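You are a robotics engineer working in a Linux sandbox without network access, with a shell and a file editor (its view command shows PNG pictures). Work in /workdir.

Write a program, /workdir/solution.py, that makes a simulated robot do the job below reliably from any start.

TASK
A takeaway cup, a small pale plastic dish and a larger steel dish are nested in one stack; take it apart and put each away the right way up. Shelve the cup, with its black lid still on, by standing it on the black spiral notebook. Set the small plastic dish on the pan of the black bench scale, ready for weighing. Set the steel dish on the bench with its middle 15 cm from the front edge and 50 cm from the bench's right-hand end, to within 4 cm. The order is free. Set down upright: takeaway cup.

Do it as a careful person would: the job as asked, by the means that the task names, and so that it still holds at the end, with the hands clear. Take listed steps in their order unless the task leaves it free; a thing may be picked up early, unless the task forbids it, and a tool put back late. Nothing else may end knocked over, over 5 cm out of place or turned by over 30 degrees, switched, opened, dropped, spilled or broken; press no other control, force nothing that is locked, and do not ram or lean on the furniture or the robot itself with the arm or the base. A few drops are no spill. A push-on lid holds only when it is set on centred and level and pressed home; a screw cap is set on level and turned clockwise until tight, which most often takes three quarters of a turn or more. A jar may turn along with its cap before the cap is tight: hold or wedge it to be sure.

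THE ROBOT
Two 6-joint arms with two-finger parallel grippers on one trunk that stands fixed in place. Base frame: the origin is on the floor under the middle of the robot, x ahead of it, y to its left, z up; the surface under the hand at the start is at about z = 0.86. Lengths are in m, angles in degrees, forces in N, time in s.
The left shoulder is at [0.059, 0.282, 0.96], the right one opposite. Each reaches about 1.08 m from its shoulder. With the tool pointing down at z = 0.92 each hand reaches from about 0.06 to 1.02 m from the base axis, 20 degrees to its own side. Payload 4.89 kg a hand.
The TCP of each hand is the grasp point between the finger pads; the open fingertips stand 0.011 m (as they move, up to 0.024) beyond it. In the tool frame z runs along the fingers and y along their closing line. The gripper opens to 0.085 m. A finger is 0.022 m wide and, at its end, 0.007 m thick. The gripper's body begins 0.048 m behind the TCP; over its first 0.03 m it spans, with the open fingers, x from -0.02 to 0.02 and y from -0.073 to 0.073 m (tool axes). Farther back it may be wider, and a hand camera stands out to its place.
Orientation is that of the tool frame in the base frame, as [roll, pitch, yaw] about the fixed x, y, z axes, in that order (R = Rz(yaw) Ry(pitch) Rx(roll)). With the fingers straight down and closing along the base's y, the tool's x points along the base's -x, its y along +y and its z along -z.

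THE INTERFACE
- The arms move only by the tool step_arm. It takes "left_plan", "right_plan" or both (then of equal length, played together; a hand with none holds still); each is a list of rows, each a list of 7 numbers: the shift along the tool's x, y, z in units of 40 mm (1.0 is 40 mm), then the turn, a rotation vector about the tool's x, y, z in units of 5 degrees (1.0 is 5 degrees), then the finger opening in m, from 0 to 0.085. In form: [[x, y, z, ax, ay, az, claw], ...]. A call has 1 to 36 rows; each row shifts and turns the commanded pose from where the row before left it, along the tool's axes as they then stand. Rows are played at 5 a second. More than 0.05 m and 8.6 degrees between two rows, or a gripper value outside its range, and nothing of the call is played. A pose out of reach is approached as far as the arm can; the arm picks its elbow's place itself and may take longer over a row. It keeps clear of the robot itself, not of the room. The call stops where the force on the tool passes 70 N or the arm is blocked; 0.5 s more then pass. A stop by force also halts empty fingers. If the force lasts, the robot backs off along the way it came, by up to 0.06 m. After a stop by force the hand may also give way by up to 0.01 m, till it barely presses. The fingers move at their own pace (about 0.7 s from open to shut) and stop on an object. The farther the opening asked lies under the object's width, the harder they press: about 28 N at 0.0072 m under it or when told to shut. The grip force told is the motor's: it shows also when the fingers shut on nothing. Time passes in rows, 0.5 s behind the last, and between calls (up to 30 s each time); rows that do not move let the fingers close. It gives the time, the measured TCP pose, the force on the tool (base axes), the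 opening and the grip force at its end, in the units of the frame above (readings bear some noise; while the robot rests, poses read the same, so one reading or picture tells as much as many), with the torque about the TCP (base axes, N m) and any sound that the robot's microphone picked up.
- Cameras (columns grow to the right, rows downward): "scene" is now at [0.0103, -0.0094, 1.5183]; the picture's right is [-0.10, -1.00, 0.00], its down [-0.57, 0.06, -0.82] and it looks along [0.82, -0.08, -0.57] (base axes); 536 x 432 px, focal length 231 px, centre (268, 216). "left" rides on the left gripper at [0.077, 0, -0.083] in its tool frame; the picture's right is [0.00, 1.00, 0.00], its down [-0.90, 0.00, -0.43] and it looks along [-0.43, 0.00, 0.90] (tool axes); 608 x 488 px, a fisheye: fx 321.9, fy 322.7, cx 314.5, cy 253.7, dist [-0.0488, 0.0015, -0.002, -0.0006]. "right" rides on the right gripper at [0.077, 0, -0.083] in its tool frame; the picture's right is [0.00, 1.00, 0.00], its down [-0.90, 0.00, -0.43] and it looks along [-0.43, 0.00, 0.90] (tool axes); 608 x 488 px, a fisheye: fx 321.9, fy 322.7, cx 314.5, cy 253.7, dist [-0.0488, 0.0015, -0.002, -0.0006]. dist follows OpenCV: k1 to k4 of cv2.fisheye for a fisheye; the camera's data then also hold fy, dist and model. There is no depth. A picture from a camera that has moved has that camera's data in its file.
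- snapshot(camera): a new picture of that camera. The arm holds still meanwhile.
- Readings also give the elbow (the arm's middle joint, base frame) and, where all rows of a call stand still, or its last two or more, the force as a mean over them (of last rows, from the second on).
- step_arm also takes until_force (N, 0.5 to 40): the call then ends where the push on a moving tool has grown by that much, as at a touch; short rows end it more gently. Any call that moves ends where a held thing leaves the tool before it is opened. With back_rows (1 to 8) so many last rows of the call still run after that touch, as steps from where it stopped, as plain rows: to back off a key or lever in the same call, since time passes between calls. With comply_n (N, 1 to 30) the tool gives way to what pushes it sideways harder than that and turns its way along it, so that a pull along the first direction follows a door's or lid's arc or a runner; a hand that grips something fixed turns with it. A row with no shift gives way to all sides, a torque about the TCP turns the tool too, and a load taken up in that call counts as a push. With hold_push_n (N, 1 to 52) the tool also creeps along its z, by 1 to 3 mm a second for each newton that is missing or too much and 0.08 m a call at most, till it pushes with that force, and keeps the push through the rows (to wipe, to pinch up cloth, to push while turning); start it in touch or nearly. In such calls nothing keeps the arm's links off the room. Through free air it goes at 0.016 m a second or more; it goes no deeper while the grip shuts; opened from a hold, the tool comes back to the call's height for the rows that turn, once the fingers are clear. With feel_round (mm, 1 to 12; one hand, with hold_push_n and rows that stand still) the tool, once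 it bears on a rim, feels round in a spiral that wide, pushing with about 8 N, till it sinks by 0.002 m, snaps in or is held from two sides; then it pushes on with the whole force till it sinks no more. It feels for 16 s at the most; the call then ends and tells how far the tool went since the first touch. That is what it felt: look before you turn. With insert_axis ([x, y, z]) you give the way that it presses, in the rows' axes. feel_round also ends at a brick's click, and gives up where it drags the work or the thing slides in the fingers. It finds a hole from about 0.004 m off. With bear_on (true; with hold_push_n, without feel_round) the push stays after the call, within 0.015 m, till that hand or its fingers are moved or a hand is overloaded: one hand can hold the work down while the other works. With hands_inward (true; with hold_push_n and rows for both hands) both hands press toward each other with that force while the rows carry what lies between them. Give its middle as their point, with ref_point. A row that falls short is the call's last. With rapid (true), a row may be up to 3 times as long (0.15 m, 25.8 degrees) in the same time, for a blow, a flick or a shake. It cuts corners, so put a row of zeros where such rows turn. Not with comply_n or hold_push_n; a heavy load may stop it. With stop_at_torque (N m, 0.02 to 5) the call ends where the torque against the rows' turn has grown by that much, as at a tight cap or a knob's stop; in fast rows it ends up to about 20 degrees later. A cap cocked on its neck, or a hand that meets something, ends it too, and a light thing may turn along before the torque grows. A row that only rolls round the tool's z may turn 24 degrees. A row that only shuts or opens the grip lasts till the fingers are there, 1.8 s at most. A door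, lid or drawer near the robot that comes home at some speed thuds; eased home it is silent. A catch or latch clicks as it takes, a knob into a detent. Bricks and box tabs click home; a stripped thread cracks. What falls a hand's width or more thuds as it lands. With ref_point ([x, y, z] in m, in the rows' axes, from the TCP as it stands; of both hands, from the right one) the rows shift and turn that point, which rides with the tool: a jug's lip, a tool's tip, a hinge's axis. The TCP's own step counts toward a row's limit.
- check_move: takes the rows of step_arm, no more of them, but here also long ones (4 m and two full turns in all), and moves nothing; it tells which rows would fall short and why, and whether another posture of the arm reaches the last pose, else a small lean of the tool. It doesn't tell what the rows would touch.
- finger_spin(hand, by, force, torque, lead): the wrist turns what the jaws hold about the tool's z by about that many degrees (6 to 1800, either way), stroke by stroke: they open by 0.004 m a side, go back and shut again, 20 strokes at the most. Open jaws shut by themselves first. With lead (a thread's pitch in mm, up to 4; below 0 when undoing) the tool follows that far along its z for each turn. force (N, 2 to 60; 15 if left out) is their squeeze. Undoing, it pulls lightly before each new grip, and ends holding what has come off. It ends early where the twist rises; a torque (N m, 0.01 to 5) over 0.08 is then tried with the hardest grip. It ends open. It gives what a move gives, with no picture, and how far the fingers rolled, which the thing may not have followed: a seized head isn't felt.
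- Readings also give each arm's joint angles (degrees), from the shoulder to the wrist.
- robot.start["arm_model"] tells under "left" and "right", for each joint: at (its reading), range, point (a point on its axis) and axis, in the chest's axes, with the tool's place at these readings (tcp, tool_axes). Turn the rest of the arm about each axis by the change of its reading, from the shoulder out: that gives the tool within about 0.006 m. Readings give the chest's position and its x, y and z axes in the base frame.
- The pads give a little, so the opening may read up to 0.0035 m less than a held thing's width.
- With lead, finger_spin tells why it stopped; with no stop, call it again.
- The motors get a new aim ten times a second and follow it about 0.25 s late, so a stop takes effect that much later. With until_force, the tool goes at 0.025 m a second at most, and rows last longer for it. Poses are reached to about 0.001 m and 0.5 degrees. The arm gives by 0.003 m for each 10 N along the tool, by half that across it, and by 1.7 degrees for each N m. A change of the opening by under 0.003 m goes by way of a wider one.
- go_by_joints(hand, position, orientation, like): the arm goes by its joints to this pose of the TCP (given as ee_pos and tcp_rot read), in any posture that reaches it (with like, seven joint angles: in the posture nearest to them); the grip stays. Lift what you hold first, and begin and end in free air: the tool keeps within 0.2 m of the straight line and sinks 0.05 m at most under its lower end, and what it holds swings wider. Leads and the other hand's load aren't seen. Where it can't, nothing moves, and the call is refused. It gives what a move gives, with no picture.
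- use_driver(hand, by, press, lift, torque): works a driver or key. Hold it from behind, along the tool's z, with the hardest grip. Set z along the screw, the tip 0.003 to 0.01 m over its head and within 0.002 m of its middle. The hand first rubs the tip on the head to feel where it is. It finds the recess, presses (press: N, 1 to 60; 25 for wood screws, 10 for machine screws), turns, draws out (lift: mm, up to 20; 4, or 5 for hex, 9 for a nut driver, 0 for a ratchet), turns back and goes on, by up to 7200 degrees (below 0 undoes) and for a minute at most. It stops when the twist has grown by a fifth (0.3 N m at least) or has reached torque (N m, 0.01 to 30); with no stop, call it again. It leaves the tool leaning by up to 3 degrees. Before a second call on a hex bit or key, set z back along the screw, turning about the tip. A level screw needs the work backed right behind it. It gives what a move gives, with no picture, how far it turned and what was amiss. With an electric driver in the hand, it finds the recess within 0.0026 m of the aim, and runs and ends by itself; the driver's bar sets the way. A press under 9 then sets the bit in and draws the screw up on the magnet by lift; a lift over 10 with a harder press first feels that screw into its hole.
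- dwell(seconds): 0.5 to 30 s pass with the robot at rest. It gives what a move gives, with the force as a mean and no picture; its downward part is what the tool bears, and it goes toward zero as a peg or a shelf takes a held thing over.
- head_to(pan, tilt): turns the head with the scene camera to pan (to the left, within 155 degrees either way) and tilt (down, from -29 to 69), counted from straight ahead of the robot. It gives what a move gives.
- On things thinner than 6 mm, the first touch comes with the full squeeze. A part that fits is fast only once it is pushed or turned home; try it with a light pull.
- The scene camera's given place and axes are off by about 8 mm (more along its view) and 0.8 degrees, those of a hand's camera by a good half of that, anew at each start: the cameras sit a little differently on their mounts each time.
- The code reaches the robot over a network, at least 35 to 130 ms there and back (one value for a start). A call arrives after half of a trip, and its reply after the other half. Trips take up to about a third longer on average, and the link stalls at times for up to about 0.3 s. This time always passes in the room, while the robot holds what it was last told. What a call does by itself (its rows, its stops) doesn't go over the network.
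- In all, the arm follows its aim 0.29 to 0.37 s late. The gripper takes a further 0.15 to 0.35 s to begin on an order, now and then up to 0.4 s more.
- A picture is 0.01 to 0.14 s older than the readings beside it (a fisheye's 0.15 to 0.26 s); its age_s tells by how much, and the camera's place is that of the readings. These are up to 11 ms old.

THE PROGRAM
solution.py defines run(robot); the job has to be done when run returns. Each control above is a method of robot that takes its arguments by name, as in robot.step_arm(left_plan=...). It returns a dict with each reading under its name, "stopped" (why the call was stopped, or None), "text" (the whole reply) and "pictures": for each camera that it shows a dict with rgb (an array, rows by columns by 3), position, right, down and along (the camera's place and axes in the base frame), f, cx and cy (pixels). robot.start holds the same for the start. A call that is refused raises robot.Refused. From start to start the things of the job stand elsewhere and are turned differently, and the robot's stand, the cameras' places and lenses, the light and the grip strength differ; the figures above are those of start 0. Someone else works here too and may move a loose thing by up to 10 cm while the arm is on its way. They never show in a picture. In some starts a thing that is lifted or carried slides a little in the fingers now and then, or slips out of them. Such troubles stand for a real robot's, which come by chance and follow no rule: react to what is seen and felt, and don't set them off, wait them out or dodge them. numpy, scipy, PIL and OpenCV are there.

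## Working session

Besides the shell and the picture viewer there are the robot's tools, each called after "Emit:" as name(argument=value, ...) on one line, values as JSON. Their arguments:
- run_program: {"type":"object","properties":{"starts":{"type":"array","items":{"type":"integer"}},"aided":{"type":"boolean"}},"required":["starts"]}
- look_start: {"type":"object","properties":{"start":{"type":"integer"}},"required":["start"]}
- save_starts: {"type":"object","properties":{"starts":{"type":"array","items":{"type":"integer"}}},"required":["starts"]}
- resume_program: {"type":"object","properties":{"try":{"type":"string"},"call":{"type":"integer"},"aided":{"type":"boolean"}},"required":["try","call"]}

Start 0 reads:
t: 0.0
left_ee_pos: [0.5127, 0.2819, 1.2296]
left_tcp_rot: [-180.0, 0.0, 180.0]
left_wrist_force: [0.3, 0.0, 0.1]
left_ft_torque: [0.06, 0.02, 0.0]
left_width: 0.0855
left_gripper_force: 0.0
left_joint angles: [0.5, -3.8, 0.0, 80.9, 77.1, 90.0, 0.5]
left_elbow: [0.0338, 0.4124, 1.3852]
right_ee_pos: [0.5127, -0.282, 1.2294]
right_tcp_rot: [180.0, 0.0, 180.0]
right_wrist_force: [0.1, -0.3, 0.3]
right_ft_torque: [0.0, 0.0, 0.01]
right_width: 0.0852
right_gripper_force: 0.0
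right_joint angles: [0.5, -3.8, 0.0, 80.9, 77.1, 90.0, 0.5]
right_elbow: [0.0342, -0.4126, 1.3834]
chest position: [0.0, 0.0002, 0.9601]
chest axes: [[1.0, 0.0, 0.0], [0.0, 1.0, 0.0], [0.0, 0.0, 1.0]]
head pan, tilt: [-5.6, 34.8]
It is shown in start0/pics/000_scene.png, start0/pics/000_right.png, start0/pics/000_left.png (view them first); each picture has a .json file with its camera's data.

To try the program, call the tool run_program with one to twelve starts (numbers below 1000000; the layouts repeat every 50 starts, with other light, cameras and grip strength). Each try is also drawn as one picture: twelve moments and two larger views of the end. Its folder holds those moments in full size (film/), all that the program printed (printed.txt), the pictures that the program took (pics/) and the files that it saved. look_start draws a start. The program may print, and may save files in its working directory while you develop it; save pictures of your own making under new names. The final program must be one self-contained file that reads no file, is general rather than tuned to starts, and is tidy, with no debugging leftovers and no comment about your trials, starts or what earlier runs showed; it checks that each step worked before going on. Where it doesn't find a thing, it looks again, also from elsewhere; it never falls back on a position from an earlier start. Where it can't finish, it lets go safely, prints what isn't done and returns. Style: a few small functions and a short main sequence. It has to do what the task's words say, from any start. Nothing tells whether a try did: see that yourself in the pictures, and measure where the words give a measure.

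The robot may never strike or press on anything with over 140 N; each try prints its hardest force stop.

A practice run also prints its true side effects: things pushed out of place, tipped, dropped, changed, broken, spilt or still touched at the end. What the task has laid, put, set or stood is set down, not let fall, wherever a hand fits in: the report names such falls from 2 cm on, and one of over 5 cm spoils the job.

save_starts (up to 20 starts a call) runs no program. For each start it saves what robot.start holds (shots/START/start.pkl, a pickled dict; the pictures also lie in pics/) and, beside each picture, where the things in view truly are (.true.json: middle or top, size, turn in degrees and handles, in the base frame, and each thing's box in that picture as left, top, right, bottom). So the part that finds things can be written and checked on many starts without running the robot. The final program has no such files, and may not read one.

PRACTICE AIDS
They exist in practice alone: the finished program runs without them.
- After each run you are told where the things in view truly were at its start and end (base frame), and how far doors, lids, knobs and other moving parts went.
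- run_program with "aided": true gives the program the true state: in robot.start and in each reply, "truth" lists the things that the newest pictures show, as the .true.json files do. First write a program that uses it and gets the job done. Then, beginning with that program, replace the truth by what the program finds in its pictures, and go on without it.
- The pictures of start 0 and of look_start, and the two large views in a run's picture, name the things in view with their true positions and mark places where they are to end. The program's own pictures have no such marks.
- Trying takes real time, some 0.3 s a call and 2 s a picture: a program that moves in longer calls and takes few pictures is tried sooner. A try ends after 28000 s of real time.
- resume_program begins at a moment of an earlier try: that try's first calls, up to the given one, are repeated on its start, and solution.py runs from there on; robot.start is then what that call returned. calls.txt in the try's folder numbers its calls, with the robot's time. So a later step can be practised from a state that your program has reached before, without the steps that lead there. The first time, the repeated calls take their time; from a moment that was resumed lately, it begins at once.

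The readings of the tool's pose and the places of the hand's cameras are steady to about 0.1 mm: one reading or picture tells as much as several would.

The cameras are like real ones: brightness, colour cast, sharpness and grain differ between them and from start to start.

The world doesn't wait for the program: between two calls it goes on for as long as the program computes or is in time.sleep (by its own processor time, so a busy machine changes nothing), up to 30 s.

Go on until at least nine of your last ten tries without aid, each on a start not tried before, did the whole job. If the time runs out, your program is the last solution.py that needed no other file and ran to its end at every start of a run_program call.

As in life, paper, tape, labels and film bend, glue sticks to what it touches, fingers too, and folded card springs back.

```bash
cd /workdir; ls -laR . | head -50; cat start0/pics/*.json; nproc; free -g; python -V; pip list 2>/dev/null
```

```text
.:
total 16
drwxr-xr-x  4 agent agent 4096 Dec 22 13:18 .
drwxr-xr-x 22 root  root  4096 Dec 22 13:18 ..
drwxr-xr-x  2 agent agent 4096 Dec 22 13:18 pics
drwxr-xr-x  3 agent agent 4096 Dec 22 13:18 start0

./pics:
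total 8
drwxr-xr-x 2 agent agent 4096 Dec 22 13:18 .
drwxr-xr-x 4 agent agent 4096 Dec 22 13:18 ..

./start0:
total 12
drwxr-xr-x 3 agent agent 4096 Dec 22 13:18 .
drwxr-xr-x 4 agent agent 4096 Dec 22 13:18 ..
drwxr-xr-x 2 agent agent 4096 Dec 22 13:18 pics

./start0/pics:
total 1104
drwxr-xr-x 2 agent agent   4096 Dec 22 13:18 .
drwxr-xr-x 3 agent agent   4096 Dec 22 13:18 ..
-rw-r--r-- 1 agent agent    273 Jan  1  1970 000_left.json
-rw-r--r-- 1 agent agent 380389 Jan  1  1970 000_left.png
-rw-r--r-- 1 agent agent    275 Jan  1  1970 000_right.json
-rw-r--r-- 1 agent agent 376849 Jan  1  1970 000_right.png
-rw-r--r-- 1 agent agent    200 Jan  1  1970 000_scene.json
-rw-r--r-- 1 agent agent 346067 Jan  1  1970 000_scene.png
{"position": [0.4362, 0.2824, 1.3118], "right": [0.0014, 1.0, -0.0014], "down": [0.9022, -0.0007, 0.4313], "along": [0.4313, -0.002, -0.9022], "f": 321.9, "cx": 314.5, "cy": 253.7, "fy": 322.7, "dist": [-0.0488, 0.0015, -0.002, -0.0006], "model": "fisheye", "age_s": 0.232}{"position": [0.4361, -0.2823, 1.3127], "right": [0.0014, 1.0, -0.0013], "down": [0.9024, -0.0007, 0.4309], "along": [0.4309, -0.0018, -0.9024], "f": 321.9, "cx": 314.5, "cy": 253.7, "fy": 322.7, "dist": [-0.0488, 0.0015, -0.002, -0.0006], "model": "fisheye", "age_s": 0.231}{"position": [0.0103, -0.0094, 1.5183], "right": [-0.0975, -0.9952, 0.0], "down": [-0.5676, 0.0556, -0.8214], "along": [0.8175, -0.0801, -0.5703], "f": 230.6, "cx": 268.0, "cy": 216.0, "age_s": 0.019}2
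               total        used        free      shared  buff/cache   available
Mem:               3           0           3           0           0           3
Swap:              0           0           0
Python 3.13.15
```

View /workdir/start0/pics/000_scene.png

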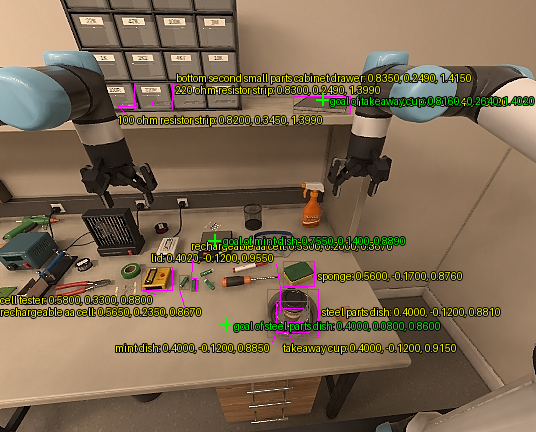

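View /workdir/start0/pics/000_right.png

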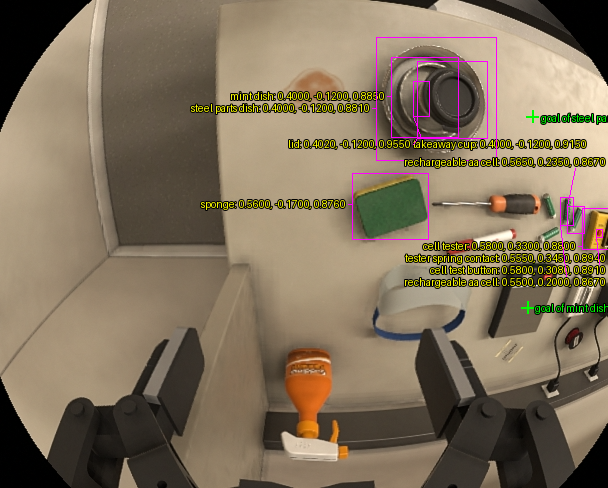

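View /workdir/start0/pics/000_left.png

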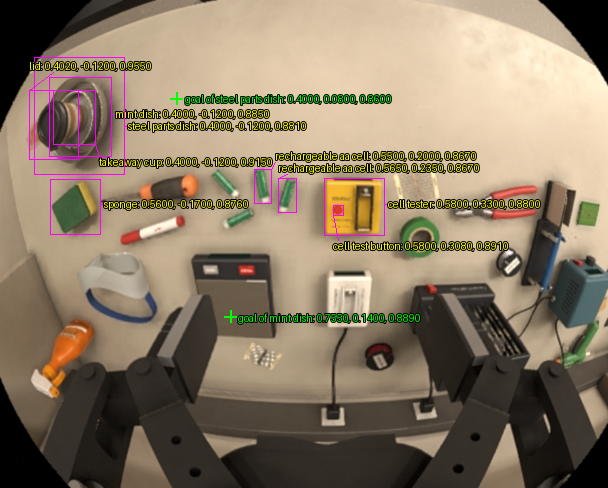

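Emit:
save_starts(starts=[0,1,2,3,4,5,6,7,8,9,10,11,12,13,14,15,16,17,18,19])

```text
shots/0: start.pkl, pics/000_scene.true.json, pics/000_right.true.json, pics/000_left.true.json
shots/1: start.pkl, pics/000_scene.true.json, pics/000_right.true.json, pics/000_left.true.json
shots/2: start.pkl, pics/000_scene.true.json, pics/000_right.true.json, pics/000_left.true.json
shots/3: start.pkl, pics/000_scene.true.json, pics/000_right.true.json, pics/000_left.true.json
shots/4: start.pkl, pics/000_scene.true.json, pics/000_right.true.json, pics/000_left.true.json
shots/5: start.pkl, pics/000_scene.true.json, pics/000_right.true.json, pics/000_left.true.json
shots/6: start.pkl, pics/000_scene.true.json, pics/000_right.true.json, pics/000_left.true.json
shots/7: start.pkl, pics/000_scene.true.json, pics/000_right.true.json, pics/000_left.true.json
shots/8: start.pkl, pics/000_scene.true.json, pics/000_right.true.json, pics/000_left.true.json
shots/9: start.pkl, pics/000_scene.true.json, pics/000_right.true.json, pics/000_left.true.json
shots/10: start.pkl, pics/000_scene.true.json, pics/000_right.true.json, pics/000_left.true.json
shots/11: start.pkl, pics/000_scene.true.json, pics/000_right.true.json, pics/000_left.true.json
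shots/12: start.pkl, pics/000_scene.true.json, pics/000_right.true.json, pics/000_left.true.json
shots/13: start.pkl, pics/000_scene.true.json, pics/000_right.true.json, pics/000_left.true.json
shots/14: start.pkl, pics/000_scene.true.json, pics/000_right.true.json, pics/000_left.true.json
shots/15: start.pkl, pics/000_scene.true.json, pics/000_right.true.json, pics/000_left.true.json
shots/16: start.pkl, pics/000_scene.true.json, pics/000_right.true.json, pics/000_left.true.json
shots/17: start.pkl, pics/000_scene.true.json, pics/000_right.true.json, pics/000_left.true.json
shots/18: start.pkl, pics/000_scene.true.json, pics/000_right.true.json, pics/000_left.true.json
shots/19: start.pkl, pics/000_scene.true.json, pics/000_right.true.json, pics/000_left.true.json
```

```bash
cd /workdir; ls -R shots | head -30; cat shots/0/pics/*.true.json; python -c "import cv2,scipy,numpy;print(cv2.__version__,scipy.__version__,numpy.__version__)"; python -c "import matplotlib"; python -c "import torch"; python -c "import sklearn"
```

```text
shots:
0
1
10
11
12
13
14
15
16
17
18
19
2
3
4
5
6
7
8
9

shots/0:
pics
start.pkl

shots/0/pics:
000_left.json
000_left.png
000_left.true.json
{"time_s": 0.0, "things": [{"name": "takeaway cup", "centre": [0.4, -0.12, 0.915], "size": [0.072, 0.07, 0.073], "yaw": -90.0, "tilt": 0, "foot_top_z": [0.878, 0.951], "box": [53, 90, 95, 144]}, {"name": "notebook", "centre": [0.816, -0.264, 1.392], "size": [0.155, 0.21, 0.013], "yaw": -115.0, "tilt": 0, "foot_top_z": [1.386, 1.399]}, {"name": "mint dish", "centre": [0.4, -0.12, 0.885], "size": [0.1, 0.1, 0.022], "yaw": -90.0, "tilt": 0, "foot_top_z": [0.874, 0.896], "box": [49, 77, 111, 156]}, {"name": "scale pan", "top": [0.755, 0.14, 0.889], "size": [0.116, 0.116], "yaw": -90.0}, {"name": "steel parts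 dish", "centre": [0.4, -0.12, 0.881], "size": [0.15, 0.146, 0.042], "yaw": -90.0, "tilt": 0, "foot_top_z": [0.86, 0.902], "box": [34, 57, 124, 174]}, {"name": "lab bench top", "top": [0.4, 0.35, 0.86], "size": [1.2, 0.26], "yaw": -90.0}, {"name": "lid", "centre": [0.402, -0.12, 0.955], "size": [0.08, 0.083, 0.016], "yaw": -90.0, "tilt": 0, "foot_top_z": [0.946, 0.963], "handles": [[0.44, -0.12, 0.951]], "box": [29, 90, 78, 159]}, {"name": "tester spring contact", "centre": [0.555, 0.345, 0.894], "moves": "slides", "axis": [-1.0, 0.0, 0.0], "now": -0.0, "shut_open": [0.0, 0.005]}, {"name": "cell test button", "centre": [0.58, 0.308, 0.891], "handles": [[0.58, 0.308, 0.893]], "moves": "slides", "axis": [0.0, 0.0, -1.0], "now": -0.0, "shut_open": [0.0, 0.002], "box": [333, 205, 343, 215]}, {"name": "100 ohm resistor strip", "centre": [0.82, 0.345, 1.399], "size": [0.064, 0.052, 0.003], "yaw": -95.0, "tilt": 0, "foot_top_z": [1.398, 1.4]}, {"name": "220 ohm resistor strip", "centre": [0.83, 0.249, 1.399], "size": [0.064, 0.052, 0.003], "yaw": -90.0, "tilt": 0, "foot_top_z": [1.398, 1.4]}, {"name": "cell tester", "centre": [0.58, 0.33, 0.88], "size": [0.08, 0.08, 0.04], "yaw": -90.0, "tilt": 0, "foot_top_z": [0.86, 0.9], "box": [324, 178, 384, 235]}, {"name": "rechargeable aa cell", "centre": [0.565, 0.235, 0.867], "size": [0.05, 0.014, 0.014], "yaw": -18.0, "tilt": 0, "foot_top_z": [0.86, 0.874], "box": [278, 178, 296, 212]}, {"name": "bottom second small parts cabinet drawer", "centre": [0.835, 0.249, 1.415], "handles": [[0.752, 0.249, 1.43]], "moves": "slides", "axis": [-1.0, 0.0, 0.0], "now": 0.0, "shut_open": [0.0, 0.125]}, {"name": "rechargeable aa cell", "centre": [0.55, 0.2, 0.867], "size": [0.05, 0.014, 0.014], "yaw": 8.0, "tilt": 0, "foot_top_z": [0.86, 0.874], "box":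 [254, 169, 271, 203]}, {"name": "sponge", "centre": [0.56, -0.17, 0.876], "corners": [[0.603, -0.202, 0.863], [0.573, -0.118, 0.863], [0.517, -0.138, 0.877], [0.547, -0.222, 0.889]], "top_z": 0.892, "box": [50, 179, 100, 234]}]}{"time_s": 0.0, "things": [{"name": "takeaway cup", "centre": [0.4, -0.12, 0.915], "size": [0.072, 0.07, 0.073], "yaw": -90.0, "tilt": 0, "foot_top_z": [0.878, 0.951], "box": [413, 81, 429, 116]}, {"name": "notebook", "centre": [0.816, -0.264, 1.392], "size": [0.155, 0.21, 0.013], "yaw": -115.0, "tilt": 0, "foot_top_z": [1.386, 1.399]}, {"name": "mint dish", "centre": [0.4, -0.12, 0.885], "size": [0.1, 0.1, 0.022], "yaw": -90.0, "tilt": 0, "foot_top_z": [0.874, 0.896], "box": [391, 57, 458, 137]}, {"name": "scale pan", "top": [0.755, 0.14, 0.889], "size": [0.116, 0.116], "yaw": -90.0}, {"name": "steel parts dish", "centre": [0.4, -0.12, 0.881], "size": [0.15, 0.146, 0.042], "yaw": -90.0, "tilt": 0, "foot_top_z": [0.86, 0.902], "box": [376, 37, 496, 160]}, {"name": "lab bench top", "top": [0.4, 0.35, 0.86], "size": [1.2, 0.26], "yaw": -90.0}, {"name": "lid", "centre": [0.402, -0.12, 0.955], "size": [0.08, 0.083, 0.016], "yaw": -90.0, "tilt": 0, "foot_top_z": [0.946, 0.963], "handles": [[0.44, -0.12, 0.951]], "box": [417, 61, 487, 138]}, {"name": "tester spring contact", "centre": [0.555, 0.345, 0.894], "moves": "slides", "axis": [-1.0, 0.0, 0.0], "now": -0.0, "shut_open": [0.0, 0.005], "box": [609, 220, 613, 225]}, {"name": "cell test button", "centre": [0.58, 0.308, 0.891], "handles": [[0.58, 0.308, 0.893]], "moves": "slides", "axis": [0.0, 0.0, -1.0], "now": -0.0, "shut_open": [0.0, 0.002], "box": [596, 229, 602, 237]}, {"name": "100 ohm resistor strip", "centre": [0.82, 0.345, 1.399], "size": [0.064, 0.052, 0.003], "yaw": -95.0, "tilt": 0, "foot_top_z":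 [1.398, 1.4]}, {"name": "220 ohm resistor strip", "centre": [0.83, 0.249, 1.399], "size": [0.064, 0.052, 0.003], "yaw": -90.0, "tilt": 0, "foot_top_z": [1.398, 1.4]}, {"name": "cell tester", "centre": [0.58, 0.33, 0.88], "size": [0.08, 0.08, 0.04], "yaw": -90.0, "tilt": 0, "foot_top_z": [0.86, 0.9], "box": [582, 208, 616, 249]}, {"name": "rechargeable aa cell", "centre": [0.565, 0.235, 0.867], "size": [0.05, 0.014, 0.014], "yaw": -18.0, "tilt": 0, "foot_top_z": [0.86, 0.874], "box": [567, 206, 584, 233]}, {"name": "bottom second small parts cabinet drawer", "centre": [0.835, 0.249, 1.415], "handles": [[0.752, 0.249, 1.43]], "moves": "slides", "axis": [-1.0, 0.0, 0.0], "now": 0.0, "shut_open": [0.0, 0.125]}, {"name": "rechargeable aa cell", "centre": [0.55, 0.2, 0.867], "size": [0.05, 0.014, 0.014], "yaw": 8.0, "tilt": 0, "foot_top_z": [0.86, 0.874], "box": [560, 197, 573, 225]}, {"name": "sponge", "centre": [0.56, -0.17, 0.876], "corners": [[0.603, -0.202, 0.863], [0.573, -0.118, 0.863], [0.517, -0.138, 0.877], [0.547, -0.222, 0.889]], "top_z": 0.892, "box": [352, 173, 428, 239]}]}{"time_s": 0.0, "things": [{"name": "takeaway cup", "centre": [0.4, -0.12, 0.915], "size": [0.072, 0.07, 0.073], "yaw": -90.0, "tilt": 0, "foot_top_z": [0.878, 0.951], "box": [283, 308, 303, 322]}, {"name": "notebook", "centre": [0.816, -0.264, 1.392], "size": [0.155, 0.21, 0.013], "yaw": -115.0, "tilt": 0, "foot_top_z": [1.386, 1.399], "box": [293, 96, 350, 113]}, {"name": "mint dish", "centre": [0.4, -0.12, 0.885], "size": [0.1, 0.1, 0.022], "yaw": -90.0, "tilt": 0, "foot_top_z": [0.874, 0.896], "box": [276, 301, 309, 332]}, {"name": "scale pan", "top": [0.755, 0.14, 0.889], "size": [0.116, 0.116], "yaw": -90.0}, {"name": "steel parts dish", "centre": [0.4, -0.12, 0.881], "size": [0.15, 0.146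, 0.042], "yaw": -90.0, "tilt": 0, "foot_top_z": [0.86, 0.902], "box": [267, 289, 318, 337]}, {"name": "lab bench top", "top": [0.4, 0.35, 0.86], "size": [1.2, 0.26], "yaw": -90.0}, {"name": "lid", "centre": [0.402, -0.12, 0.955], "size": [0.08, 0.083, 0.016], "yaw": -90.0, "tilt": 0, "foot_top_z": [0.946, 0.963], "handles": [[0.44, -0.12, 0.951]], "box": [280, 287, 307, 313]}, {"name": "tester spring contact", "centre": [0.555, 0.345, 0.894], "moves": "slides", "axis": [-1.0, 0.0, 0.0], "now": -0.0, "shut_open": [0.0, 0.005]}, {"name": "cell test button", "centre": [0.58, 0.308, 0.891], "handles": [[0.58, 0.308, 0.893]], "moves": "slides", "axis": [0.0, 0.0, -1.0], "now": -0.0, "shut_open": [0.0, 0.002]}, {"name": "100 ohm resistor strip", "centre": [0.82, 0.345, 1.399], "size": [0.064, 0.052, 0.003], "yaw": -95.0, "tilt": 0, "foot_top_z": [1.398, 1.4], "box": [117, 103, 137, 106]}, {"name": "220 ohm resistor strip", "centre": [0.83, 0.249, 1.399], "size": [0.064, 0.052, 0.003], "yaw": -90.0, "tilt": 0, "foot_top_z": [1.398, 1.4], "box": [152, 101, 171, 105]}, {"name": "cell tester", "centre": [0.58, 0.33, 0.88], "size": [0.08, 0.08, 0.04], "yaw": -90.0, "tilt": 0, "foot_top_z": [0.86, 0.9], "box": [141, 267, 172, 290]}, {"name": "rechargeable aa cell", "centre": [0.565, 0.235, 0.867], "size": [0.05, 0.014, 0.014], "yaw": -18.0, "tilt": 0, "foot_top_z": [0.86, 0.874], "box": [179, 275, 189, 289]}, {"name": "bottom second small parts cabinet drawer", "centre": [0.835, 0.249, 1.415], "handles": [[0.752, 0.249, 1.43]], "moves": "slides", "axis": [-1.0, 0.0, 0.0], "now": 0.0, "shut_open": [0.0, 0.125], "box": [134, 83, 172, 109]}, {"name": "rechargeable aa cell", "centre": [0.55, 0.2, 0.867], "size": [0.05, 0.014, 0.014], "yaw": 8.0, "tilt": 0, "foot_top_z": [0.86, 0.874],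 "box": [191, 278, 196, 291]}, {"name": "sponge", "centre": [0.56, -0.17, 0.876], "corners": [[0.603, -0.202, 0.863], [0.573, -0.118, 0.863], [0.517, -0.138, 0.877], [0.547, -0.222, 0.889]], "top_z": 0.892, "box": [283, 261, 314, 286]}]}4.12.0 1.16.1 2.3.5Traceback (most recent call last):
  File "<string>", line 1, in <module>
    import matplotlib
ModuleNotFoundError: No module named 'matplotlib'
Traceback (most recent call last):
  File "<string>", line 1, in <module>
    import torch
ModuleNotFoundError: No module named 'torch'
Traceback (most recent call last):
  File "<string>", line 1, in <module>
    import sklearn
ModuleNotFoundError: No module named 'sklearn'
```

Emit:
save_starts(starts=[20,21,22,23,24,25,26,27,28,29,30,31,32,33,34])

```text
shots/20: start.pkl, pics/000_scene.true.json, pics/000_right.true.json, pics/000_left.true.json
shots/21: start.pkl, pics/000_scene.true.json, pics/000_right.true.json, pics/000_left.true.json
shots/22: start.pkl, pics/000_scene.true.json, pics/000_right.true.json, pics/000_left.true.json
shots/23: start.pkl, pics/000_scene.true.json, pics/000_right.true.json, pics/000_left.true.json
shots/24: start.pkl, pics/000_scene.true.json, pics/000_right.true.json, pics/000_left.true.json
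shots/25: start.pkl, pics/000_scene.true.json, pics/000_right.true.json, pics/000_left.true.json
shots/26: start.pkl, pics/000_scene.true.json, pics/000_right.true.json, pics/000_left.true.json
shots/27: start.pkl, pics/000_scene.true.json, pics/000_right.true.json, pics/000_left.true.json
shots/28: start.pkl, pics/000_scene.true.json, pics/000_right.true.json, pics/000_left.true.json
shots/29: start.pkl, pics/000_scene.true.json, pics/000_right.true.json, pics/000_left.true.json
shots/30: start.pkl, pics/000_scene.true.json, pics/000_right.true.json, pics/000_left.true.json
shots/31: start.pkl, pics/000_scene.true.json, pics/000_right.true.json, pics/000_left.true.json
shots/32: start.pkl, pics/000_scene.true.json, pics/000_right.true.json, pics/000_left.true.json
shots/33: start.pkl, pics/000_scene.true.json, pics/000_right.true.json, pics/000_left.true.json
shots/34: start.pkl, pics/000_scene.true.json, pics/000_right.true.json, pics/000_left.true.json
```

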